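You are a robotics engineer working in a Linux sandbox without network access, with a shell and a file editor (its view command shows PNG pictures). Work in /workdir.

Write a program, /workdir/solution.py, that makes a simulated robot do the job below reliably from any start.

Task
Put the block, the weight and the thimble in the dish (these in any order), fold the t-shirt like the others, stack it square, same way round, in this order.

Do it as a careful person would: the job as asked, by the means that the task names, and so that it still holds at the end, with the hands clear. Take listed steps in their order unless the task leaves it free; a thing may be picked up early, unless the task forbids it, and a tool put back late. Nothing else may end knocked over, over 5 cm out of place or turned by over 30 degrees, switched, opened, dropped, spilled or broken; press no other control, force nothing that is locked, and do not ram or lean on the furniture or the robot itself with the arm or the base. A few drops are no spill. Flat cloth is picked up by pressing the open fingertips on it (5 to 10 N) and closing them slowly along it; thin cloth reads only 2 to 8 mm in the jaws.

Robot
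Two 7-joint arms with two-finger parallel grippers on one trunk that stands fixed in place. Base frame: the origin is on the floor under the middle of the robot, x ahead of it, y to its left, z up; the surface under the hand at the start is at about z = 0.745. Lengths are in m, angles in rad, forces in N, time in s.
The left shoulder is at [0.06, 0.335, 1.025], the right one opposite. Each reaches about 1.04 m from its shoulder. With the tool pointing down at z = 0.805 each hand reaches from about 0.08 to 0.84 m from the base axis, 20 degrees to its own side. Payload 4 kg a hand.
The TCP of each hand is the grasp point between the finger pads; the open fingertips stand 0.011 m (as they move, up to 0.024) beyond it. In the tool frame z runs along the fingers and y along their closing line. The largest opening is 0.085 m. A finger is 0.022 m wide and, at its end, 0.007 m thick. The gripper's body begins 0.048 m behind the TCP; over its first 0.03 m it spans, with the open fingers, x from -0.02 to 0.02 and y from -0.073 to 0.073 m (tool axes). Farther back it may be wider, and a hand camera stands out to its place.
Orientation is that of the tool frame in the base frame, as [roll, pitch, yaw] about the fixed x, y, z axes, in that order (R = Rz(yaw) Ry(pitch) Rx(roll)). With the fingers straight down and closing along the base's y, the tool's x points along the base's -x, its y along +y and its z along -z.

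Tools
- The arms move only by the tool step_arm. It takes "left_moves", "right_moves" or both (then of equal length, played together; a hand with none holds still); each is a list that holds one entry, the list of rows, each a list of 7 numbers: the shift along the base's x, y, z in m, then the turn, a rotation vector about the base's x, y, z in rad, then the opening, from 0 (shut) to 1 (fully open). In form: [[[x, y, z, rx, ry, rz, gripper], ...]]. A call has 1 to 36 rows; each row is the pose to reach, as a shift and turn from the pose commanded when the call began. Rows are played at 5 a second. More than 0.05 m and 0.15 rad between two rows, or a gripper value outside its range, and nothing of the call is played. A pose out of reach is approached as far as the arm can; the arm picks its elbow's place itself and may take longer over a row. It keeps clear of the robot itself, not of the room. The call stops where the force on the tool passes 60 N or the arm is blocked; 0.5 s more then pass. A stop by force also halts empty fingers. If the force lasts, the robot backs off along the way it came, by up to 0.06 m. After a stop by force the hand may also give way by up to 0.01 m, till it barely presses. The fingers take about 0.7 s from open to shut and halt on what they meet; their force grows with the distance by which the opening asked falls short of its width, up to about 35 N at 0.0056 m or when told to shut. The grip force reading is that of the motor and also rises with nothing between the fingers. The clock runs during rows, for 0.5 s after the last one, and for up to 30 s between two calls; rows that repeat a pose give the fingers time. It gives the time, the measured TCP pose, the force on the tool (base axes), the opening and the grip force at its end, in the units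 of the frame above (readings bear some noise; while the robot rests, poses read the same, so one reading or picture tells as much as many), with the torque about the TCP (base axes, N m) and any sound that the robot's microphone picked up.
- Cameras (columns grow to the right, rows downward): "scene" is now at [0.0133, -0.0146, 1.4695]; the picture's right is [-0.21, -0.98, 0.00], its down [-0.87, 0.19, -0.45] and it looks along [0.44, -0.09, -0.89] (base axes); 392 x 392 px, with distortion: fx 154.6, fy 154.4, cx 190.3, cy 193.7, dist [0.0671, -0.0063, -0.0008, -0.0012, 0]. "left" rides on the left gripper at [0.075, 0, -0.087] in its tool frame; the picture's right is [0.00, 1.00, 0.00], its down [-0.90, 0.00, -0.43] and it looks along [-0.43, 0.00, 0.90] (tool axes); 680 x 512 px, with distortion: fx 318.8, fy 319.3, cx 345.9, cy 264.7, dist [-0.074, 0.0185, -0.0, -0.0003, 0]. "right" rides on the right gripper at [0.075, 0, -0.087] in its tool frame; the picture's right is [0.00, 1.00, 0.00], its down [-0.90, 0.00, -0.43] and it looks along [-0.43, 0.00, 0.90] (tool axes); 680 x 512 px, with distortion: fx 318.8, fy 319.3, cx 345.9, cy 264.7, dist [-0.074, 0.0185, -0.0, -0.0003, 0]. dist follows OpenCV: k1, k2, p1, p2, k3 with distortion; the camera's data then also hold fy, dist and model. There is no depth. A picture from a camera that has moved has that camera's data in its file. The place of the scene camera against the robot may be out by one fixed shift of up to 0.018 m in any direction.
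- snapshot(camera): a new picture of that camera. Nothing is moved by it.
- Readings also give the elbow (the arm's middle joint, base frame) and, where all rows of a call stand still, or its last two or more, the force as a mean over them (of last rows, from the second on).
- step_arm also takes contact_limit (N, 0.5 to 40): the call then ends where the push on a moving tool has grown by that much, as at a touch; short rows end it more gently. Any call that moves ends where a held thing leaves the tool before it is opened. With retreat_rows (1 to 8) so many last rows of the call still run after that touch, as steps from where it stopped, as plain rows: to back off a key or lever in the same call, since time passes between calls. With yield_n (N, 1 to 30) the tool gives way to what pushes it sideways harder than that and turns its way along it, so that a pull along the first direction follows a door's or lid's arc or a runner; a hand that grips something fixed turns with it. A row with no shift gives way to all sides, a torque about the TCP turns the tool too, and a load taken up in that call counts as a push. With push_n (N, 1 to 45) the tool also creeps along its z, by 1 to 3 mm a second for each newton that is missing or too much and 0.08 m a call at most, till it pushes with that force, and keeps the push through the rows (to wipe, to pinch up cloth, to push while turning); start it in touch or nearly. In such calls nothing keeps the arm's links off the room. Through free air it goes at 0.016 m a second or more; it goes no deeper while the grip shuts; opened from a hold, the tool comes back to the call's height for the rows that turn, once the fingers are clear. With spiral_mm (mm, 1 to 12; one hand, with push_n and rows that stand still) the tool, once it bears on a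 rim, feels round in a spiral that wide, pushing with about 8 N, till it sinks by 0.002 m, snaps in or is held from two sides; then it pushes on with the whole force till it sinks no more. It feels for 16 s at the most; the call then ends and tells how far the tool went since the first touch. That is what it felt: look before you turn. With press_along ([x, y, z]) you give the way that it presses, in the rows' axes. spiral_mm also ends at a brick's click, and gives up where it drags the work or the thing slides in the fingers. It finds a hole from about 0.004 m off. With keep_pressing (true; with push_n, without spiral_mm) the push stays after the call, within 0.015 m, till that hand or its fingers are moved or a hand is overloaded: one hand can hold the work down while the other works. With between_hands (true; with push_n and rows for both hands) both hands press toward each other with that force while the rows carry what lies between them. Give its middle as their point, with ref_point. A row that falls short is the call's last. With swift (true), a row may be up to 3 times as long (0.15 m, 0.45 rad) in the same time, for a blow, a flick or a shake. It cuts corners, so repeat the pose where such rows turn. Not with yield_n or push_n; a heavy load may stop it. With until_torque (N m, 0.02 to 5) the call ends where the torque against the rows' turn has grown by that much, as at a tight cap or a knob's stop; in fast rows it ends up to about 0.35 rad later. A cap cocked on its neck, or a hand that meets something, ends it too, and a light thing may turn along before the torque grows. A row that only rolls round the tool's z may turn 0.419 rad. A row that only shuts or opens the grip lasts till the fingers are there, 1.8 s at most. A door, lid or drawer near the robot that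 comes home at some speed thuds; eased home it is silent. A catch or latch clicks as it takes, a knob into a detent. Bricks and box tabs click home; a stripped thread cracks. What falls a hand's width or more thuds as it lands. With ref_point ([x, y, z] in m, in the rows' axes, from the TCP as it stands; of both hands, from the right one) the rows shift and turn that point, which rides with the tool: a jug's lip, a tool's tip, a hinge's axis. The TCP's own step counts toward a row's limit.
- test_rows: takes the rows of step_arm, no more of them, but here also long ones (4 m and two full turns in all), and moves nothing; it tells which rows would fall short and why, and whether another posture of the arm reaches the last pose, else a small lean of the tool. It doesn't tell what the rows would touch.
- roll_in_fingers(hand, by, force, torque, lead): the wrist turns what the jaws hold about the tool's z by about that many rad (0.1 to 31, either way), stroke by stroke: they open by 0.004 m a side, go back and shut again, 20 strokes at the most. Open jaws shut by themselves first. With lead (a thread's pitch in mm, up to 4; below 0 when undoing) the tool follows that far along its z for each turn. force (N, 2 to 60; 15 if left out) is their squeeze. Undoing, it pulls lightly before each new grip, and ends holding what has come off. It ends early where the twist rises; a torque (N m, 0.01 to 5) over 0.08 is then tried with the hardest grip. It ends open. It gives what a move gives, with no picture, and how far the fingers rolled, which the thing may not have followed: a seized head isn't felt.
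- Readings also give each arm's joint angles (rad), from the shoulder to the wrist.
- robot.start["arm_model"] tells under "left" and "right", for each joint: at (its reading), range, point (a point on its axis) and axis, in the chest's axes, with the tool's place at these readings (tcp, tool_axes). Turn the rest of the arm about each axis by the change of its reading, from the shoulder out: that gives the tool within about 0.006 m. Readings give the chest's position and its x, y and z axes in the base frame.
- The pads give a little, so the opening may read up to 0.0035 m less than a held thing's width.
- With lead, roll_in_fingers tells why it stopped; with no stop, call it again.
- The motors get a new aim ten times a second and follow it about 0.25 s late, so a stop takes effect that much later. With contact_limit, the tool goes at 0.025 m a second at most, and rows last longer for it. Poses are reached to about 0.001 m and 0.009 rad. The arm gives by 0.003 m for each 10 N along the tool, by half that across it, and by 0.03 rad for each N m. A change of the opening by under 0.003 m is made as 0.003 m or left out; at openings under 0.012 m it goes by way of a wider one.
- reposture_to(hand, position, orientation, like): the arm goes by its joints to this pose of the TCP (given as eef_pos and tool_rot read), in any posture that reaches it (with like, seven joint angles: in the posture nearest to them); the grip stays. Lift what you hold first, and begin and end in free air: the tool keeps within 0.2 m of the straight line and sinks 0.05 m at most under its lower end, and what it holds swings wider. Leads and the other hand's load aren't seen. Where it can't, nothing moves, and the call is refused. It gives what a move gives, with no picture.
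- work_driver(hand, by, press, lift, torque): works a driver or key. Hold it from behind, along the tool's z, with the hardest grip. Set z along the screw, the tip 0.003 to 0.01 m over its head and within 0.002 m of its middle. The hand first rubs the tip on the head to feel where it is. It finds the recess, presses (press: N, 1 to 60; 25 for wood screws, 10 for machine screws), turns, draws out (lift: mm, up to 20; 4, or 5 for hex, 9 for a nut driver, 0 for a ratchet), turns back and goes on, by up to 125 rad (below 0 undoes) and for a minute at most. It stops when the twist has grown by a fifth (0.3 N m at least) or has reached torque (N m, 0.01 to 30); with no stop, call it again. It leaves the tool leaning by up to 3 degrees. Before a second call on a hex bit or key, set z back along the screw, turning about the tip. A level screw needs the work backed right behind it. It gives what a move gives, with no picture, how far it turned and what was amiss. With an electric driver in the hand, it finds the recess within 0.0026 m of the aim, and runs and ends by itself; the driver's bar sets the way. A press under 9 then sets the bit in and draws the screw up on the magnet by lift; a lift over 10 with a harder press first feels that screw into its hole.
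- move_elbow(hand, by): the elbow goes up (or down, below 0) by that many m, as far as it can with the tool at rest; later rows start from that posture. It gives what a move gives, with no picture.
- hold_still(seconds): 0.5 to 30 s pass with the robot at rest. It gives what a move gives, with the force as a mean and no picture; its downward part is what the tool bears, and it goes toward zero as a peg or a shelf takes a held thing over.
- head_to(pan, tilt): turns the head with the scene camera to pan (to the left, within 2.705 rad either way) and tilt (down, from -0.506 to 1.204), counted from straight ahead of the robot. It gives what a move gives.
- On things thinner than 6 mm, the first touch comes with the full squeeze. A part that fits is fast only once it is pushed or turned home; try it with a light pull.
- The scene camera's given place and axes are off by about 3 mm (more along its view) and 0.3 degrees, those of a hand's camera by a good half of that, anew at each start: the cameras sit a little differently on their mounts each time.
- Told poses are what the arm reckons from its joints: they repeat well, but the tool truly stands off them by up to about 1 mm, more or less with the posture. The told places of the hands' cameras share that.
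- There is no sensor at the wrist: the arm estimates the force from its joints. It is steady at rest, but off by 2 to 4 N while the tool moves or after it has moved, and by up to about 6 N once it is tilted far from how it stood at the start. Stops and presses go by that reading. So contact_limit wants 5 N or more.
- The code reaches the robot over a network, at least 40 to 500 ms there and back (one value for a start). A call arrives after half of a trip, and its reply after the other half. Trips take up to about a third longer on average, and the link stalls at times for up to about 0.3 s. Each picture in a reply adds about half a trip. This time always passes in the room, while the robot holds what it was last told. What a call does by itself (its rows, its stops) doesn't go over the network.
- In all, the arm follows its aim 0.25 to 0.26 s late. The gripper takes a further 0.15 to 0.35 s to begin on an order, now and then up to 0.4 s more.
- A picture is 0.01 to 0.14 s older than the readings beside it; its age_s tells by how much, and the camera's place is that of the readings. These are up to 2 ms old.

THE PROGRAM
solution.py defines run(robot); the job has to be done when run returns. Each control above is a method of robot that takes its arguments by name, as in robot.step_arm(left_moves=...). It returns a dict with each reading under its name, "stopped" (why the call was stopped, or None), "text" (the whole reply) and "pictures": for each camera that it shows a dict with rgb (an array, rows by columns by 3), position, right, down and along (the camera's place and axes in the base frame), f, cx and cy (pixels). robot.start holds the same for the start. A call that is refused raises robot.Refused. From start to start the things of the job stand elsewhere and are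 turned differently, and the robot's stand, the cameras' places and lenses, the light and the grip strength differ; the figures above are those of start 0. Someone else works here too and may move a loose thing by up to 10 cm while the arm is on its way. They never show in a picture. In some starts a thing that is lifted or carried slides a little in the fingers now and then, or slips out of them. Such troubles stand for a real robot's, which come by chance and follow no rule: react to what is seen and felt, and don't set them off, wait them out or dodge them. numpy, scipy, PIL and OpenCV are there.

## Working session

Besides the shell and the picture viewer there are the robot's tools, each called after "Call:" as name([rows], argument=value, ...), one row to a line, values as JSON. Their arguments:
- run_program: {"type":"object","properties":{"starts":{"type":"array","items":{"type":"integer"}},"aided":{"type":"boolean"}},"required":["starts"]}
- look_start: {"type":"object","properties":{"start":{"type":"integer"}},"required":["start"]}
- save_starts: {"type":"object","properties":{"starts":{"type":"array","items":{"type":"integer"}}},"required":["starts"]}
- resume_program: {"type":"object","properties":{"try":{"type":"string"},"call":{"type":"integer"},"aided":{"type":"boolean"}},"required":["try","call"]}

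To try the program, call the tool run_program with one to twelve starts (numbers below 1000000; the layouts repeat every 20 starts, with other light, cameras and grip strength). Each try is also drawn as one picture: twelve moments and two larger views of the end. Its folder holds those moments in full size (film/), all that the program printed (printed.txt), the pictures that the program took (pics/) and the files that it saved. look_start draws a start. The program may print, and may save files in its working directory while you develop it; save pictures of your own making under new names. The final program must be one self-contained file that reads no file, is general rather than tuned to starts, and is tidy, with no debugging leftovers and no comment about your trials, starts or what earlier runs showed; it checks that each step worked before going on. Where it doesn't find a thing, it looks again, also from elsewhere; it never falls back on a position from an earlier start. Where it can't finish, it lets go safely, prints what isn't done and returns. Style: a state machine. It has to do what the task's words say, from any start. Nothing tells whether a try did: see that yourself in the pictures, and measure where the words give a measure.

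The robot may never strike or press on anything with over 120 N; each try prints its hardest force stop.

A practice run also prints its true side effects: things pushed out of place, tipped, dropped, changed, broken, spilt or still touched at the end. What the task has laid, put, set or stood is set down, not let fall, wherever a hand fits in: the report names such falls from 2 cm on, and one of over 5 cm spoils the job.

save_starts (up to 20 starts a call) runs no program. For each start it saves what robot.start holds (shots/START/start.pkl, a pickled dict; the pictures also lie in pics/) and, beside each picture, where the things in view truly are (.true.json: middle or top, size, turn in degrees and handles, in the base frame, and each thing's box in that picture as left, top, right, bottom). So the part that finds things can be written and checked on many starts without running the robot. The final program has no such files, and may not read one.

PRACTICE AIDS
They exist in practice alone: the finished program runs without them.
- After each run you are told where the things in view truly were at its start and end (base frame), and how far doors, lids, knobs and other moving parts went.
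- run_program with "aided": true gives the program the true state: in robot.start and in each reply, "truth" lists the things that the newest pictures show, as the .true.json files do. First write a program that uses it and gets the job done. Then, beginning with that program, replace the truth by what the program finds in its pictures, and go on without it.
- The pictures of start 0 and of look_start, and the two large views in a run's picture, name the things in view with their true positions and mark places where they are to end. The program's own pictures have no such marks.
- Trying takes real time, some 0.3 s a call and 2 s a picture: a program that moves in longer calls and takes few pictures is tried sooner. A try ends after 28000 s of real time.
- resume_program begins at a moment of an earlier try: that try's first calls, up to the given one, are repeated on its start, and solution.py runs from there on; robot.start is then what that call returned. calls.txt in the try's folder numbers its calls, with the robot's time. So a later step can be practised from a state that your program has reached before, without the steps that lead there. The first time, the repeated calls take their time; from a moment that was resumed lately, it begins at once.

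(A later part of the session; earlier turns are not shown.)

Call:
run_program(starts=[5020,5047,5014,5021,5087,5035,5000,5010,5038,5008,5029,5017])

```text
start 5020: the program ran to its end; ended at 249 s after 124 calls; force stops 0; side effects: none; picture: runs/047_start5020/film.png
truly, at the start (base frame, m): block middle [0.377, -0.117, 0.766], turned -87.0 degrees; dish top [0.397, 0.173, 0.749], turned -90.0 degrees; weight middle [0.507, -0.207, 0.765], turned 90.0 degrees; thimble middle [0.487, -0.025, 0.761], turned 93.0 degrees; yellow t-shirt middle [0.518, -0.117, 0.747], its own corners (two of the hem, then the upper outer ends) [[0.287, -0.283, 0.747], [0.287, 0.05, 0.747], [0.633, 0.136, 0.748], [0.633, -0.369, 0.748]], the middle of its top edge [0.721, -0.117, 0.747], 100% lying open; dish middle [0.397, 0.173, 0.755], turned -90.0 degrees; folded yellow t-shirt middle [0.424, -0.479, 0.776], turned -98.0 degrees; folded yellow t-shirt middle [0.434, -0.482, 0.755], turned -100.0 degrees
truly, at the end (base frame, m): block middle [0.392, 0.194, 0.766], turned 180.0 degrees; dish top [0.397, 0.173, 0.749], turned -90.0 degrees; weight middle [0.356, 0.141, 0.767], turned 90.0 degrees; thimble middle [0.447, 0.14, 0.761], turned 94.0 degrees; yellow t-shirt middle [0.418, -0.478, 0.801], its own corners (two of the hem, then the upper outer ends) [[0.52, -0.465, 0.797], [0.517, -0.537, 0.797], [0.467, -0.421, 0.812], [0.45, -0.536, 0.797]], the middle of its top edge [0.53, -0.49, 0.791], 26% lying open; folded yellow t-shirt middle [0.424, -0.479, 0.776], turned -98.0 degrees; folded yellow t-shirt middle [0.434, -0.482, 0.755], turned -100.0 degrees; dish middle [0.397, 0.173, 0.755], turned -90.0 degrees
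Done: the things are in the dish and the t-shirt is folded and stacked.

start 5047: the program ran to its end; ended at 281 s after 130 calls; force stops 0; side effects: none; picture: runs/047_start5047/film.png
truly, at the start (base frame, m): block middle [0.377, -0.167, 0.766], turned -87.0 degrees; dish top [0.397, 0.123, 0.749], turned -90.0 degrees; weight middle [0.51, -0.258, 0.765], turned 89.0 degrees; thimble middle [0.487, -0.077, 0.761], turned 90.0 degrees; yellow t-shirt middle [0.518, -0.167, 0.747], its own corners (two of the hem, then the upper outer ends) [[0.287, -0.333, 0.747], [0.287, 0.0, 0.747], [0.633, 0.086, 0.748], [0.633, -0.419, 0.748]], the middle of its top edge [0.721, -0.167, 0.747], 100% lying open; folded yellow t-shirt middle [0.502, -0.568, 0.776], turned -102.0 degrees; folded yellow t-shirt middle [0.511, -0.569, 0.755], turned -105.0 degrees; dish middle [0.397, 0.123, 0.755], turned -90.0 degrees
truly, at the end (base frame, m): block middle [0.391, 0.144, 0.766], turned 179.0 degrees; dish top [0.397, 0.123, 0.749], turned -90.0 degrees; weight middle [0.356, 0.099, 0.767], turned 89.0 degrees; thimble middle [0.444, 0.088, 0.761], turned 90.0 degrees; yellow t-shirt middle [0.504, -0.567, 0.799], its own corners (two of the hem, then the upper outer ends) [[0.612, -0.544, 0.794], [0.601, -0.636, 0.796], [0.565, -0.537, 0.8], [0.529, -0.604, 0.797]], the middle of its top edge [0.611, -0.593, 0.792], 27% lying open; folded yellow t-shirt middle [0.501, -0.568, 0.776], turned -102.0 degrees; folded yellow t-shirt middle [0.511, -0.569, 0.755], turned -105.0 degrees; dish middle [0.397, 0.123, 0.755], turned -90.0 degrees
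Done: the things are in the dish and the t-shirt is folded and stacked.

start 5014: the program ran to its end; ended at 308 s after 131 calls; force stops 0; side effects: none; picture: runs/047_start5014/film.png
truly, at the start (base frame, m): block middle [0.477, -0.167, 0.766], turned -87.0 degrees; dish top [0.497, 0.123, 0.749], turned -90.0 degrees; weight middle [0.61, -0.254, 0.765], turned 89.0 degrees; thimble middle [0.587, -0.077, 0.761], turned 90.0 degrees; yellow t-shirt middle [0.618, -0.167, 0.747], its own corners (two of the hem, then the upper outer ends) [[0.387, -0.333, 0.747], [0.387, 0.0, 0.747], [0.733, 0.086, 0.748], [0.733, -0.419, 0.748]], the middle of its top edge [0.821, -0.167, 0.747], 100% lying open; folded yellow t-shirt middle [0.581, -0.546, 0.776], turned -94.0 degrees; dish middle [0.497, 0.123, 0.755], turned -90.0 degrees; folded yellow t-shirt middle [0.591, -0.547, 0.755], turned -97.0 degrees
truly, at the end (base frame, m): block middle [0.49, 0.145, 0.766], turned 179.0 degrees; dish top [0.497, 0.123, 0.749], turned -90.0 degrees; weight middle [0.453, 0.101, 0.767], turned 89.0 degrees; thimble middle [0.546, 0.092, 0.761], turned 91.0 degrees; yellow t-shirt middle [0.576, -0.539, 0.8], its own corners (two of the hem, then the upper outer ends) [[0.683, -0.495, 0.797], [0.682, -0.585, 0.793], [0.618, -0.485, 0.807], [0.604, -0.598, 0.796]], the middle of its top edge [0.69, -0.55, 0.791], 27% lying open; folded yellow t-shirt middle [0.581, -0.54, 0.776], turned -91.0 degrees; folded yellow t-shirt middle [0.591, -0.541, 0.755], turned -94.0 degrees; dish middle [0.497, 0.123, 0.755], turned -90.0 degrees
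Done: the things are in the dish and the t-shirt is folded and stacked.

start 5021: the program ran to its end; ended at 262 s after 126 calls; force stops 0; side effects: none; picture: runs/047_start5021/film.png
truly, at the start (base frame, m): block middle [0.327, -0.217, 0.766], turned -87.0 degrees; dish top [0.347, 0.073, 0.749], turned -90.0 degrees; weight middle [0.457, -0.307, 0.765], turned 90.0 degrees; thimble middle [0.437, -0.127, 0.761], turned 90.0 degrees; yellow t-shirt middle [0.468, -0.217, 0.747], its own corners (two of the hem, then the upper outer ends) [[0.237, -0.384, 0.747], [0.237, -0.051, 0.747], [0.583, 0.035, 0.748], [0.583, -0.469, 0.748]], the middle of its top edge [0.671, -0.217, 0.747], 100% lying open; dish middle [0.347, 0.073, 0.755], turned -90.0 degrees; folded yellow t-shirt middle [0.392, -0.597, 0.776], turned -80.0 degrees; folded yellow t-shirt middle [0.403, -0.585, 0.755], turned -83.0 degrees
truly, at the end (base frame, m): block middle [0.338, 0.095, 0.766], turned -178.0 degrees; dish top [0.347, 0.073, 0.749], turned -90.0 degrees; weight middle [0.306, 0.049, 0.767], turned 89.0 degrees; yellow t-shirt middle [0.37, -0.596, 0.8], its own corners (two of the hem, then the upper outer ends) [[0.452, -0.551, 0.798], [0.475, -0.618, 0.791], [0.412, -0.529, 0.804], [0.416, -0.645, 0.797]], the middle of its top edge [0.484, -0.568, 0.788], 26% lying open; folded yellow t-shirt middle [0.392, -0.597, 0.776], turned -80.0 degrees; folded yellow t-shirt middle [0.403, -0.585, 0.755], turned -83.0 degrees; dish middle [0.347, 0.073, 0.755], turned -90.0 degrees
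Done: the things are in the dish and the t-shirt is folded and stacked.

start 5087: the program ran to its end; ended at 284 s after 126 calls; force stops 0; side effects: none; picture: runs/047_start5087/film.png
truly, at the start (base frame, m): block middle [0.377, -0.167, 0.766], turned -87.0 degrees; dish top [0.397, 0.123, 0.749], turned -90.0 degrees; weight middle [0.51, -0.258, 0.765], turned 89.0 degrees; thimble middle [0.487, -0.077, 0.761], turned 90.0 degrees; yellow t-shirt middle [0.518, -0.167, 0.747], its own corners (two of the hem, then the upper outer ends) [[0.287, -0.333, 0.747], [0.287, 0.0, 0.747], [0.633, 0.086, 0.748], [0.633, -0.419, 0.748]], the middle of its top edge [0.721, -0.167, 0.747], 100% lying open; dish middle [0.397, 0.123, 0.755], turned -90.0 degrees; folded yellow t-shirt middle [0.502, -0.568, 0.776], turned -102.0 degrees; folded yellow t-shirt middle [0.511, -0.569, 0.755], turned -105.0 degrees
truly, at the end (base frame, m): block middle [0.394, 0.145, 0.766], turned 179.0 degrees; dish top [0.397, 0.123, 0.749], turned -90.0 degrees; weight middle [0.353, 0.1, 0.767], turned 89.0 degrees; thimble middle [0.447, 0.091, 0.761], turned 90.0 degrees; yellow t-shirt middle [0.494, -0.564, 0.799], its own corners (two of the hem, then the upper outer ends) [[0.605, -0.548, 0.795], [0.592, -0.626, 0.795], [0.54, -0.521, 0.801], [0.507, -0.614, 0.796]], the middle of its top edge [0.605, -0.596, 0.791], 27% lying open; folded yellow t-shirt middle [0.501, -0.568, 0.776], turned -102.0 degrees; folded yellow t-shirt middle [0.511, -0.569, 0.755], turned -105.0 degrees; dish middle [0.397, 0.123, 0.755], turned -90.0 degrees
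Done: the things are in the dish and the t-shirt is folded and stacked.

start 5035: the program ran to its end; ended at 285 s after 140 calls; force stops 0; side effects: none; picture: runs/047_start5035/film.png
truly, at the start (base frame, m): block middle [0.378, -0.116, 0.766], turned -90.0 degrees; dish top [0.397, 0.173, 0.749], turned -90.0 degrees; weight middle [0.5, -0.209, 0.765], turned 91.0 degrees; thimble middle [0.487, -0.027, 0.761], turned 90.0 degrees; yellow t-shirt middle [0.518, -0.117, 0.747], its own corners (two of the hem, then the upper outer ends) [[0.287, -0.284, 0.747], [0.287, 0.049, 0.747], [0.633, 0.135, 0.748], [0.633, -0.369, 0.748]], the middle of its top edge [0.721, -0.117, 0.747], 100% lying open; dish middle [0.397, 0.173, 0.755], turned -90.0 degrees; folded yellow t-shirt middle [0.421, -0.509, 0.776], turned -83.0 degrees; folded yellow t-shirt middle [0.433, -0.5, 0.755], turned -85.0 degrees
truly, at the end (base frame, m): block middle [0.39, 0.194, 0.766], turned 180.0 degrees; dish top [0.397, 0.173, 0.749], turned -90.0 degrees; weight middle [0.361, 0.143, 0.767], turned 94.0 degrees; thimble middle [0.444, 0.142, 0.761], turned 90.0 degrees; yellow t-shirt middle [0.411, -0.511, 0.8], its own corners (two of the hem, then the upper outer ends) [[0.512, -0.444, 0.794], [0.525, -0.547, 0.795], [0.449, -0.464, 0.8], [0.45, -0.553, 0.803]], the middle of its top edge [0.526, -0.505, 0.791], 27% lying open; folded yellow t-shirt middle [0.421, -0.509, 0.776], turned -83.0 degrees; folded yellow t-shirt middle [0.433, -0.5, 0.755], turned -85.0 degrees; dish middle [0.397, 0.173, 0.755], turned -90.0 degrees
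clear_thing: the block slipped out of the fingers
Done: the things are in the dish and the t-shirt is folded and stacked.

start 5000: the program ran to its end; ended at 306 s after 123 calls; force stops 0; side effects: none; picture: runs/047_start5000/film.png
truly, at the start (base frame, m): block middle [0.377, -0.117, 0.766], turned -87.0 degrees; dish top [0.397, 0.173, 0.749], turned -90.0 degrees; weight middle [0.507, -0.207, 0.765], turned 90.0 degrees; thimble middle [0.487, -0.025, 0.761], turned 93.0 degrees; yellow t-shirt middle [0.518, -0.117, 0.747], its own corners (two of the hem, then the upper outer ends) [[0.287, -0.283, 0.747], [0.287, 0.05, 0.747], [0.633, 0.136, 0.748], [0.633, -0.369, 0.748]], the middle of its top edge [0.721, -0.117, 0.747], 100% lying open; dish middle [0.397, 0.173, 0.755], turned -90.0 degrees; folded yellow t-shirt middle [0.424, -0.479, 0.776], turned -98.0 degrees; folded yellow t-shirt middle [0.434, -0.482, 0.755], turned -100.0 degrees
truly, at the end (base frame, m): block middle [0.391, 0.192, 0.766], turned 180.0 degrees; dish top [0.397, 0.173, 0.749], turned -90.0 degrees; weight middle [0.362, 0.142, 0.767], turned 90.0 degrees; yellow t-shirt middle [0.42, -0.475, 0.798], its own corners (two of the hem, then the upper outer ends) [[0.526, -0.418, 0.792], [0.516, -0.542, 0.792], [0.472, -0.43, 0.8], [0.443, -0.528, 0.796]], the middle of its top edge [0.533, -0.496, 0.789], 28% lying open; folded yellow t-shirt middle [0.424, -0.479, 0.776], turned -98.0 degrees; folded yellow t-shirt middle [0.434, -0.482, 0.755], turned -100.0 degrees; dish middle [0.397, 0.173, 0.755], turned -90.0 degrees
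Done: the things are in the dish and the t-shirt is folded and stacked.

start 5010: the program ran to its end; ended at 309 s after 140 calls; force stops 0; side effects: none; picture: runs/047_start5010/film.png
truly, at the start (base frame, m): block middle [0.477, -0.167, 0.766], turned -87.0 degrees; dish top [0.497, 0.123, 0.749], turned -90.0 degrees; weight middle [0.607, -0.257, 0.765], turned 90.0 degrees; thimble middle [0.587, -0.077, 0.761], turned 90.0 degrees; yellow t-shirt middle [0.618, -0.167, 0.747], its own corners (two of the hem, then the upper outer ends) [[0.387, -0.333, 0.747], [0.387, 0.0, 0.747], [0.733, 0.086, 0.748], [0.733, -0.419, 0.748]], the middle of its top edge [0.821, -0.167, 0.747], 100% lying open; dish middle [0.497, 0.123, 0.755], turned -90.0 degrees; folded yellow t-shirt middle [0.595, -0.56, 0.776], turned -108.0 degrees; folded yellow t-shirt middle [0.604, -0.558, 0.755], turned -111.0 degrees
truly, at the end (base frame, m): block middle [0.493, 0.143, 0.766], turned 180.0 degrees; dish top [0.497, 0.123, 0.749], turned -90.0 degrees; weight middle [0.454, 0.097, 0.767], turned 90.0 degrees; yellow t-shirt middle [0.594, -0.535, 0.799], its own corners (two of the hem, then the upper outer ends) [[0.7, -0.481, 0.797], [0.694, -0.588, 0.791], [0.64, -0.483, 0.801], [0.634, -0.577, 0.796]], the middle of its top edge [0.706, -0.551, 0.789], 28% lying open; folded yellow t-shirt middle [0.597, -0.53, 0.776], turned -90.0 degrees; folded yellow t-shirt middle [0.607, -0.529, 0.755], turned -94.0 degrees; dish middle [0.497, 0.123, 0.755], turned -90.0 degrees
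fold_half: the cloth's edge is not where it was
Done: the things are in the dish and the t-shirt is folded and stacked.

start 5038: the program ran to its end; ended at 253 s after 118 calls; force stops 0; side effects: none; picture: runs/047_start5038/film.png
truly, at the start (base frame, m): block middle [0.477, -0.067, 0.766], turned -87.0 degrees; dish top [0.497, 0.223, 0.749], turned -90.0 degrees; weight middle [0.607, -0.157, 0.765], turned 90.0 degrees; thimble middle [0.587, 0.023, 0.761], turned 90.0 degrees; yellow t-shirt middle [0.618, -0.067, 0.747], its own corners (two of the hem, then the upper outer ends) [[0.387, -0.233, 0.747], [0.386, 0.1, 0.747], [0.733, 0.186, 0.748], [0.733, -0.319, 0.748]], the middle of its top edge [0.821, -0.067, 0.747], 100% lying open; dish middle [0.497, 0.223, 0.755], turned -90.0 degrees; folded yellow t-shirt middle [0.504, -0.464, 0.776], turned -81.0 degrees; folded yellow t-shirt middle [0.515, -0.453, 0.755], turned -83.0 degrees
truly, at the end (base frame, m): block middle [0.501, 0.244, 0.766], turned 0.0 degrees; dish top [0.497, 0.223, 0.749], turned -90.0 degrees; weight middle [0.455, 0.2, 0.767], turned 90.0 degrees; yellow t-shirt middle [0.501, -0.463, 0.799], its own corners (two of the hem, then the upper outer ends) [[0.582, -0.368, 0.793], [0.616, -0.5, 0.791], [0.539, -0.408, 0.801], [0.543, -0.505, 0.8]], the middle of its top edge [0.615, -0.444, 0.788], 28% lying open; folded yellow t-shirt middle [0.504, -0.464, 0.776], turned -81.0 degrees; folded yellow t-shirt middle [0.515, -0.453, 0.755], turned -83.0 degrees; dish middle [0.497, 0.223, 0.755], turned -90.0 degrees
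Done: the things are in the dish and the t-shirt is folded and stacked.

start 5008: the program ran to its end; ended at 281 s after 127 calls; force stops 0; side effects: none; picture: runs/047_start5008/film.png
truly, at the start (base frame, m): block middle [0.427, -0.217, 0.766], turned -87.0 degrees; dish top [0.447, 0.073, 0.749], turned -90.0 degrees; weight middle [0.549, -0.308, 0.765], turned 91.0 degrees; thimble middle [0.537, -0.127, 0.761], turned 90.0 degrees; yellow t-shirt middle [0.568, -0.217, 0.747], its own corners (two of the hem, then the upper outer ends) [[0.337, -0.384, 0.747], [0.337, -0.051, 0.747], [0.683, 0.035, 0.748], [0.683, -0.469, 0.748]], the middle of its top edge [0.771, -0.217, 0.747], 100% lying open; dish middle [0.447, 0.073, 0.755], turned -90.0 degrees; folded yellow t-shirt middle [0.458, -0.605, 0.776], turned -84.0 degrees; folded yellow t-shirt middle [0.47, -0.596, 0.755], turned -86.0 degrees
truly, at the end (base frame, m): block middle [0.441, 0.094, 0.766], turned 179.0 degrees; dish top [0.447, 0.073, 0.749], turned -90.0 degrees; weight middle [0.406, 0.049, 0.767], turned 92.0 degrees; yellow t-shirt middle [0.451, -0.604, 0.799], its own corners (two of the hem, then the upper outer ends) [[0.538, -0.558, 0.796], [0.557, -0.637, 0.795], [0.499, -0.547, 0.8], [0.491, -0.642, 0.799]], the middle of its top edge [0.567, -0.586, 0.788], 27% lying open; folded yellow t-shirt middle [0.458, -0.605, 0.776], turned -84.0 degrees; folded yellow t-shirt middle [0.47, -0.596, 0.755], turned -86.0 degrees; dish middle [0.447, 0.073, 0.755], turned -90.0 degrees
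Done: the things are in the dish and the t-shirt is folded and stacked.

start 5029: the program ran to its end; ended at 240 s after 123 calls; force stops 0; side effects: none; picture: runs/047_start5029/film.png
truly, at the start (base frame, m): block middle [0.377, -0.067, 0.766], turned -87.0 degrees; dish top [0.397, 0.223, 0.749], turned -90.0 degrees; weight middle [0.507, -0.157, 0.765], turned 90.0 degrees; thimble middle [0.487, 0.023, 0.761], turned 90.0 degrees; yellow t-shirt middle [0.518, -0.067, 0.747], its own corners (two of the hem, then the upper outer ends) [[0.287, -0.233, 0.747], [0.286, 0.1, 0.747], [0.633, 0.186, 0.748], [0.633, -0.319, 0.748]], the middle of its top edge [0.721, -0.067, 0.747], 100% lying open; folded yellow t-shirt middle [0.47, -0.442, 0.776], turned -92.0 degrees; folded yellow t-shirt middle [0.48, -0.441, 0.755], turned -94.0 degrees; dish middle [0.397, 0.223, 0.755], turned -90.0 degrees
truly, at the end (base frame, m): block middle [0.391, 0.243, 0.766], turned 180.0 degrees; dish top [0.397, 0.223, 0.749], turned -90.0 degrees; weight middle [0.357, 0.192, 0.767], turned 90.0 degrees; yellow t-shirt middle [0.455, -0.438, 0.801], its own corners (two of the hem, then the upper outer ends) [[0.558, -0.405, 0.793], [0.558, -0.488, 0.793], [0.493, -0.381, 0.811], [0.491, -0.478, 0.795]], the middle of its top edge [0.568, -0.439, 0.788], 26% lying open; folded yellow t-shirt middle [0.47, -0.442, 0.776], turned -92.0 degrees; folded yellow t-shirt middle [0.48, -0.441, 0.755], turned -94.0 degrees; dish middle [0.397, 0.223, 0.755], turned -90.0 degrees
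Done: the things are in the dish and the t-shirt is folded and stacked.

start 5017: the program ran to its end; ended at 264 s after 123 calls; force stops 0; side effects: none; picture: runs/047_start5017/film.png
truly, at the start (base frame, m): block middle [0.327, -0.067, 0.766], turned -87.0 degrees; dish top [0.347, 0.223, 0.749], turned -90.0 degrees; weight middle [0.457, -0.157, 0.765], turned 90.0 degrees; thimble middle [0.437, 0.023, 0.761], turned 90.0 degrees; yellow t-shirt middle [0.468, -0.067, 0.747], its own corners (two of the hem, then the upper outer ends) [[0.237, -0.234, 0.747], [0.237, 0.099, 0.747], [0.583, 0.185, 0.748], [0.583, -0.319, 0.748]], the middle of its top edge [0.671, -0.067, 0.747], 100% lying open; dish middle [0.347, 0.223, 0.755], turned -90.0 degrees; folded yellow t-shirt middle [0.349, -0.457, 0.776], turned -92.0 degrees; folded yellow t-shirt middle [0.359, -0.456, 0.755], turned -95.0 degrees
truly, at the end (base frame, m): block middle [0.343, 0.243, 0.766], turned 180.0 degrees; dish top [0.347, 0.223, 0.749], turned -90.0 degrees; weight middle [0.307, 0.194, 0.767], turned 90.0 degrees; thimble middle [0.397, 0.191, 0.761], turned 91.0 degrees; yellow t-shirt middle [0.336, -0.456, 0.801], its own corners (two of the hem, then the upper outer ends) [[0.443, -0.412, 0.792], [0.436, -0.495, 0.799], [0.367, -0.397, 0.809], [0.366, -0.518, 0.799]], the middle of its top edge [0.45, -0.466, 0.789], 27% lying open; folded yellow t-shirt middle [0.349, -0.457, 0.776], turned -92.0 degrees; folded yellow t-shirt middle [0.359, -0.456, 0.755], turned -95.0 degrees; dish middle [0.347, 0.223, 0.755], turned -90.0 degrees
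Done: the things are in the dish and the t-shirt is folded and stacked.
```

```bash
cd /workdir; python tmp/end.py 047 5020:.424,-.479,-98 5047:.501,-.568,-102 5014:.581,-.54,-91 5021:.392,-.597,-80 5087:.501,-.568,-102 5035:.421,-.509,-83 5000:.424,-.479,-98 5010:.597,-.53,-90 5038:.504,-.464,-81 5008:.458,-.605,-84 5029:.47,-.442,-92 5017:.349,-.457,-92; cp tmp/a.png tmp/b.png; cat tmp/dish.py; python tmp/dish.py runs/047_*
```

```text
5020 near,right,far,left mm [-7. -1.  0. -7.] collar 0.001
5047 near,right,far,left mm [-14.   4.   8.   3.] collar -0.003
5014 near,right,far,left mm [-9. -2.  3.  3.] collar -0.009
5021 near,right,far,left mm [ 11.  -6. -12.   3.] collar 0.011
5087 near,right,far,left mm [-6. -1. -1.  1.] collar -0.007
5035 near,right,far,left mm [-6.  6. -4.  1.] collar -0.009
5000 near,right,far,left mm [-13.  -1.   6.   7.] collar -0.001
5010 near,right,far,left mm [-7. 12.  2. -4.] collar -0.022
5038 near,right,far,left mm [-6. -0.  4.  4.] collar 0.001
5008 near,right,far,left mm [-2. -2.  2. -1.] collar 0.004
5029 near,right,far,left mm [  4.  -1. -11.  -1.] collar 0.006
5017 near,right,far,left mm [-0. -4. -6. -5.] collar -0.009
import sys,json; sys.path.insert(0,'/workdir/tmp')
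from end import *
# per run: the dish as last seen whole by the left camera, and in the film's last frame
ims=[]
for run in sys.argv[1:]:
    fs=pics(run,'left'); white=View.table_colour(pic(fs[0])); best=None
    for f in fs[1:]:
        d=pic(f)
        if abs(d['position'][2]-1.056)<0.012 and d['right'][0]**2>0.98:
            v=View(d,white)
            for dish,whole in find_dish(v,d['position'][:2]+[0,0.1]): best=v,dish
    v,dish=best; s=np.linspace(0.12,-0.12,200); A,B=np.meshgrid(s,s[30:-30],indexing='ij'); xy=dish.centre+np.dstack([A,B])
    a=cv2.remap(np.clip(v.rgb*215,0,255).astype(np.uint8),v.project(np.dstack([xy,np.full(xy.shape[:2],0.76)])).astype(np.float32),None,cv2.INTER_CUBIC)[:,:,::-1]
    im=cv2.imread(sorted(glob.glob(run+'/film/*.png'))[-1]); f=im.astype(int); m=(np.minimum(f[...,0],f[...,1])-f[...,2]>22); r,c=np.median(np.argwhere(m),axis=0).astype(int)
    b=cv2.resize(im[r-28:r+28,c-24:c+24],(171,200),interpolation=cv2.INTER_CUBIC)
    o=np.hstack([a,b]); cv2.putText(o,run.split('start')[1],(4,12),0,0.45,(0,0,255)); ims.append(o)
tile(ims,4)
```

View /workdir/tmp/b.png

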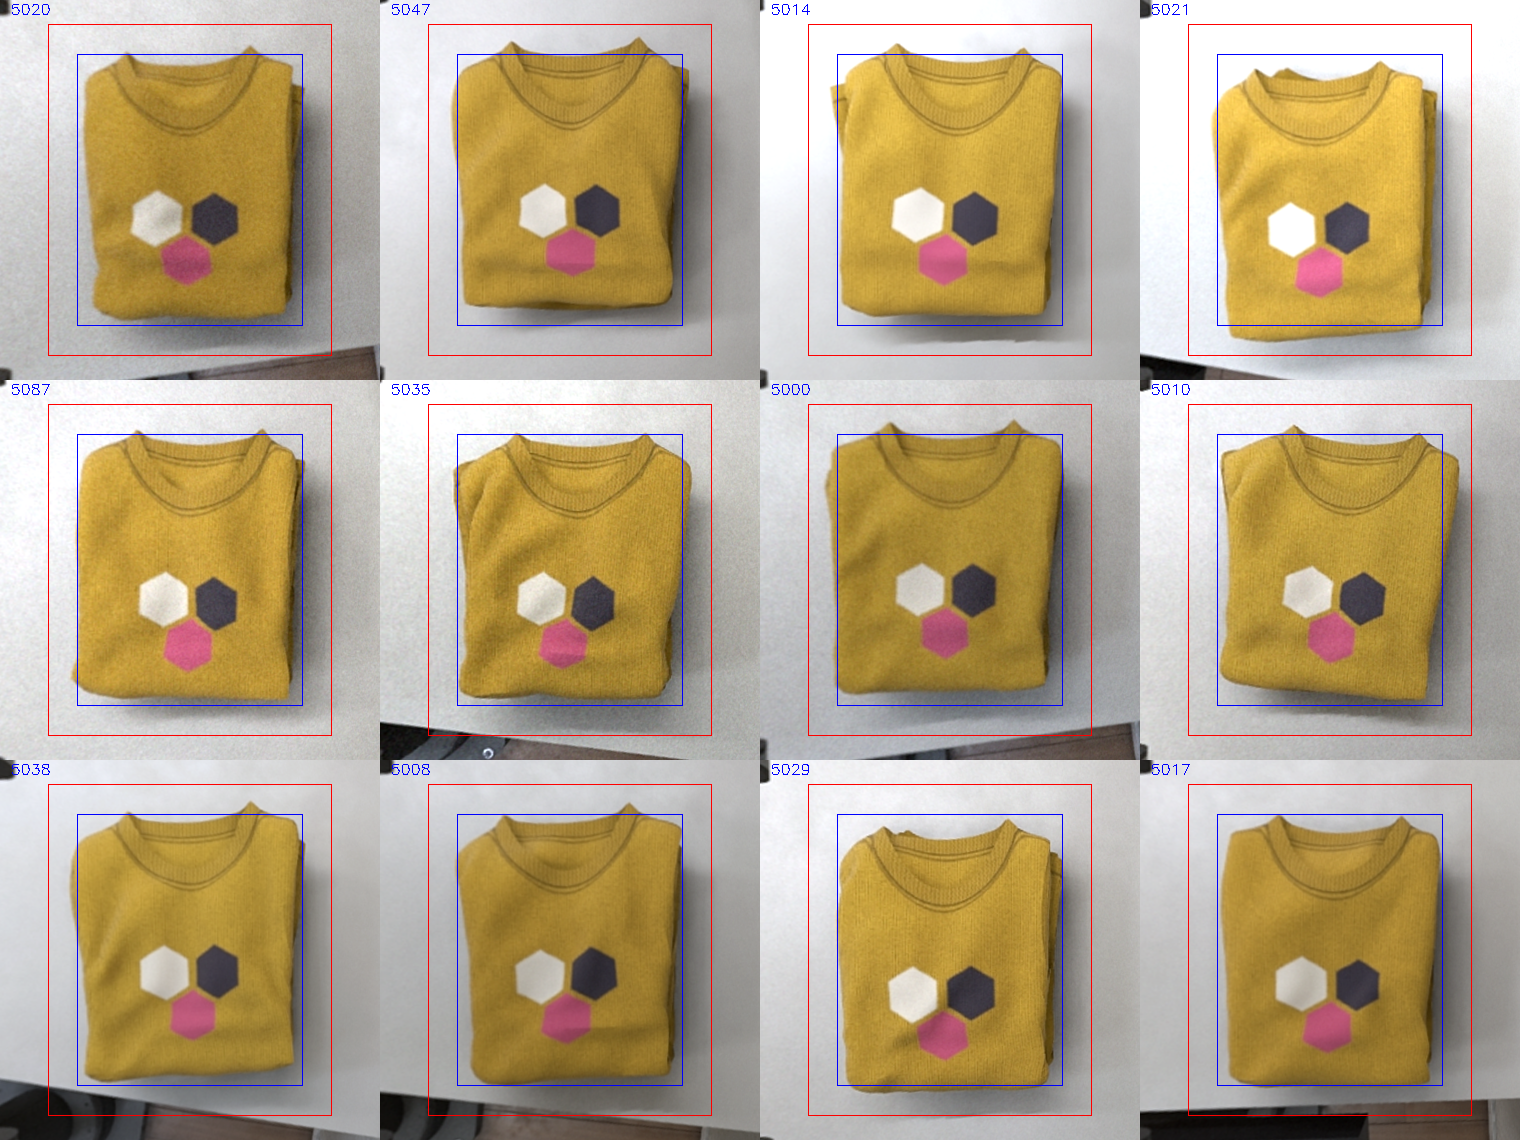

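View /workdir/tmp/a.png

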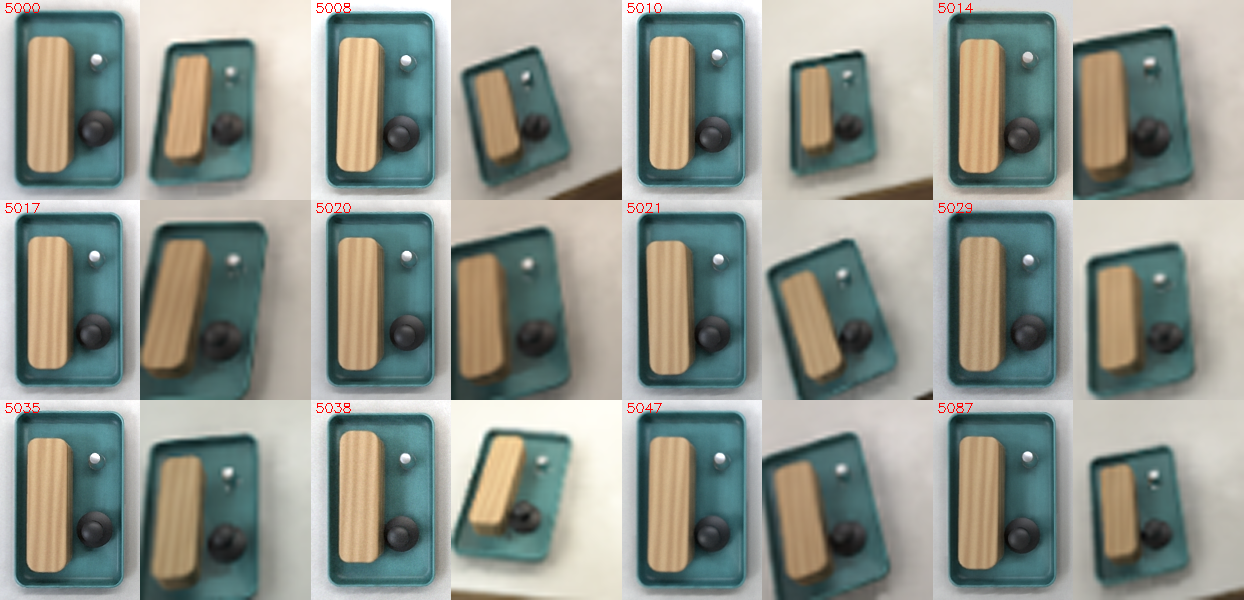

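```bash
cd /workdir; tail -52 runs/047_start5010/calls.txt | tr '\n' ';'; ls runs/047_start5010/pics | grep png | tr '\n' ' '; cat tmp/held.py; cat tmp/pk.py; sed -n 1,40p tmp/end.py
```

```text
89 185.6 s step_arm;90 189.4 s step_arm;91 192.2 s step_arm;92 192.6 s snapshot;93 196.9 s step_arm;94 197.2 s snapshot;95 197.7 s snapshot;96 199.2 s step_arm;97 201.0 s step_arm;98 203.2 s step_arm;99 206.4 s step_arm;100 206.7 s snapshot;101 211.5 s step_arm;102 213.1 s step_arm;103 215.6 s step_arm;104 216.8 s step_arm;105 221.2 s step_arm;106 223.6 s step_arm;107 223.9 s snapshot;108 226.6 s step_arm;109 227.8 s step_arm;110 229.6 s step_arm;111 235.8 s step_arm;112 237.0 s step_arm;113 243.1 s step_arm;114 243.4 s snapshot;115 246.8 s step_arm;116 250.1 s step_arm;117 253.8 s step_arm;118 256.8 s step_arm;119 257.1 s snapshot;120 258.9 s step_arm;121 259.3 s snapshot;122 263.1 s step_arm;123 263.4 s snapshot;124 270.1 s step_arm;125 270.4 s snapshot;126 270.9 s snapshot;127 272.5 s step_arm;128 274.3 s step_arm;129 276.5 s step_arm;130 279.9 s step_arm;131 287.1 s step_arm;132 289.1 s step_arm;133 294.3 s step_arm;134 294.6 s snapshot;135 296.6 s step_arm;136 298.5 s step_arm;137 299.7 s step_arm;138 305.7 s step_arm;139 308.4 s step_arm;140 308.7 s snapshot;000_left.png 000_right.png 000_scene.png 001_scene.png 002_left.png 003_right.png 007_right.png 011_left.png 013_left.png 020_left.png 030_right.png 032_right.png 038_right.png 047_left.png 050_left.png 055_left.png 062_left.png 066_right.png 069_left.png 070_right.png 093_right.png 095_right.png 096_left.png 109_right.png 112_left.png 113_right.png 119_right.png 121_left.png 122_right.png 128_right.png 136_right.png 145_right.png 151_right.png 153_right.png 155_right.png 157_left.png 159_right.png 168_left.png 175_right.png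 import sys,json; sys.path.insert(0,'/workdir/tmp')
from end import *
def pile_fit(run):
    fs=pics(run,'right'); w=View.table_colour(pic(fs[0])); out=None
    for f in fs[-8:-1]:
        d=pic(f)
        if abs(d['position'][2]-1.126)<0.006:
            v=View(d,w); near=d['position'][:2]+[0,-0.075]; plan=Plan(v,near,TABLE+0.036,0.3,0.001)
            out=fit_patch(plan.xy[plan.cloth_at(near)],0.0)
    return out
def draw(v,p,z,c=0.0,reach=0.16,px=380):
    s=np.linspace(reach,-reach,px); A,B=np.meshgrid(s+c,s,indexing='ij'); xy=p.centre+A[...,None]*p.ahead+B[...,None]*p.aside
    im=cv2.remap(np.clip(v.rgb*215,0,255).astype(np.uint8),v.project(np.dstack([xy,np.full(xy.shape[:2],z)])).astype(np.float32),None,cv2.INTER_CUBIC)[:,:,::-1].copy()
    k=px/(2*reach); l,w=p.length/2,p.width/2
    cv2.rectangle(im,(int(px/2-w*k),int(px/2-(l-c)*k)),(int(px/2+w*k),int(px/2+(l+c)*k)),(255,0,0),1); cv2.line(im,(px//2,0),(px//2,px),(255,0,0))
    return im
if __name__=='__main__':
  ims=[]
  for run in sys.argv[1:]:
    p=pile_fit(run); fs=pics(run,'left'); v=View(pic(fs[-1]),View.table_colour(pic(fs[0])))
    plan=Plan(v,p.point(0.08),PILE_TOP+0.02,0.17,0.001); held=collar_offset(plan.xy[plan.cloth_at(p.point(0.06),0.005)],p)
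    fr=pics(run,'right'); v2=View(pic(fr[-1]),View.table_colour(pic(fr[0]))); plan=Plan(v2,p.centre,PILE_TOP+0.015,0.3,0.001)
    end=collar_offset(plan.xy[plan.cloth_at(p.centre)],p)
    print(run[5:],'pile',p.centre.round(3),round(p.heading,1),'held',held,'end',end, 'inw',round(Laying.hold_for(p,p.length/2+Laying.reach(p)).inward['left']))
    if len(ims)<8: im=draw(v,p,PILE_TOP+0.02); cv2.putText(im,run[-4:],(10,14),0,0.5,(255,0,0)); ims.append(im)
  tile(ims,4)
import sys,json; sys.path.insert(0,'/workdir/tmp')
from held import *
ims=[[],[]]
for run in sys.argv[1:]:
    fs=pics(run,'right'); w=View.table_colour(pic(fs[0]))
    c=[f for f in fs[-12:] if abs(pic(f)['position'][2]-1.096)<0.006]
    for row,f,z,r in ((0,c[0],CLOTH+0.002,0.24),(1,c[-1],TABLE+0.012,0.14)):
        d=pic(f); v=View(d,w); near=d['position'][:2]+[0,-0.075]; plan=Plan(v,near,z,0.4); p=fit_patch(plan.xy[plan.cloth_at(near)],0.0)
        im=draw(v,p,z,0,r,340); cv2.putText(im,run[-4:],(10,14),0,0.5,(255,0,0)); ims[row].append(im)
tile(ims[0]+ims[1],len(ims[0]))
import sys,json; sys.path.insert(0,'/workdir/tmp')
from sheet import *
from PIL import Image
# end.py batch start:x,y,yaw ... : last right picture in the true pile's axes with its true outline, and a 2.5 cm margin
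def pic(f):
    d=json.load(open(f[:-3]+'json')); d['rgb']=np.array(Image.open(f).convert('RGB'))
    for k in ('position','right','down','along'): d[k]=np.array(d[k])
    return d
def pics(run,cam): return sorted(glob.glob(f'{run}/pics/*_{cam}.png'),key=lambda f:int(os.path.basename(f).split('_')[0]))
if __name__=='__main__':
  ims=[]
  for a in sys.argv[2:]:
    st,r=a.split(':'); x,y,yaw=map(float,r.split(',')); run=f'runs/{sys.argv[1]}_start{st}'
    p=Patch(np.array([x,y]),yaw+90,0.229,0.189); fs=pics(run,'right')
    v=View(pic(fs[-1]),View.table_colour(pic(fs[0])))
    reach,px,z=0.16,380,0.802
    s=np.linspace(reach,-reach,px); A,B=np.meshgrid(s,s,indexing='ij'); xy=p.centre+A[...,None]*p.ahead+B[...,None]*p.aside
    im=cv2.remap(np.clip(v.rgb*215,0,255).astype(np.uint8),v.project(np.dstack([xy,np.full(xy.shape[:2],z)])).astype(np.float32),None,cv2.INTER_CUBIC)[:,:,::-1].copy()
    k=px/(2*reach)
    for m,c in ((0,(255,0,0)),(0.025,(0,0,255))):
        l,w=p.length/2+m,p.width/2+m
        cv2.rectangle(im,(int(px/2-w*k),int(px/2-l*k)),(int(px/2+w*k),int(px/2+l*k)),c,1)
    plan=Plan(v,p.centre,z,0.3,0.001); pts=plan.xy[plan.cloth_at(p.centre)]
    e=np.abs(np.percentile(p.local(pts),[0.1,99.9],axis=0))-[p.length/2,p.width/2]; co=collar_offset(pts,p)
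    print(st,'near,right,far,left mm',np.round(e.ravel()*1000),'collar',co)
    cv2.putText(im,st,(10,14),0,0.5,(255,0,0)); ims.append(im)
  tile(ims,4)
```

```bash
cd /workdir; sed -i "s/, 'inw',round(Laying.hold_for(p,p.length\/2+Laying.reach(p)).inward\['left'\]))/)/" tmp/held.py; python tmp/held.py runs/047_start5010 runs/047_start5014 runs/047_start5035 runs/047_start5021 runs/047_start5000 runs/047_start5008 runs/047_start5017 runs/047_start5020 runs/047_start5029 runs/047_start5038 runs/047_start5047 runs/047_start5087; cp tmp/a.png tmp/b.png; python tmp/pk.py runs/047_start5010 runs/047_start5014 runs/047_start5035 runs/047_start5021
```

```text
047_start5010 pile [ 0.591 -0.529] -0.8 held -0.007 end -0.022
047_start5014 pile [ 0.577 -0.536] -0.9 held None end -0.013
047_start5035 pile [ 0.417 -0.505] 7.2 held -0.007 end -0.015
047_start5021 pile [ 0.389 -0.594] 9.8 held 0.006 end 0.008
047_start5000 pile [ 0.42  -0.476] -8.0 held -0.004 end -0.004
047_start5008 pile [ 0.455 -0.601] 6.1 held 0.006 end -0.001
047_start5017 pile [ 0.344 -0.456] -2.5 held 0.0 end -0.008
047_start5020 pile [ 0.422 -0.477] -7.9 held 0.004 end -0.001
047_start5029 pile [ 0.468 -0.44 ] -1.7 held 0.003 end 0.002
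047_start5038 pile [ 0.503 -0.466] 9.4 held 0.005 end 0.001
047_start5047 pile [ 0.499 -0.564] -12.4 held -0.002 end -0.006
047_start5087 pile [ 0.499 -0.565] -12.2 held -0.006 end -0.01
```

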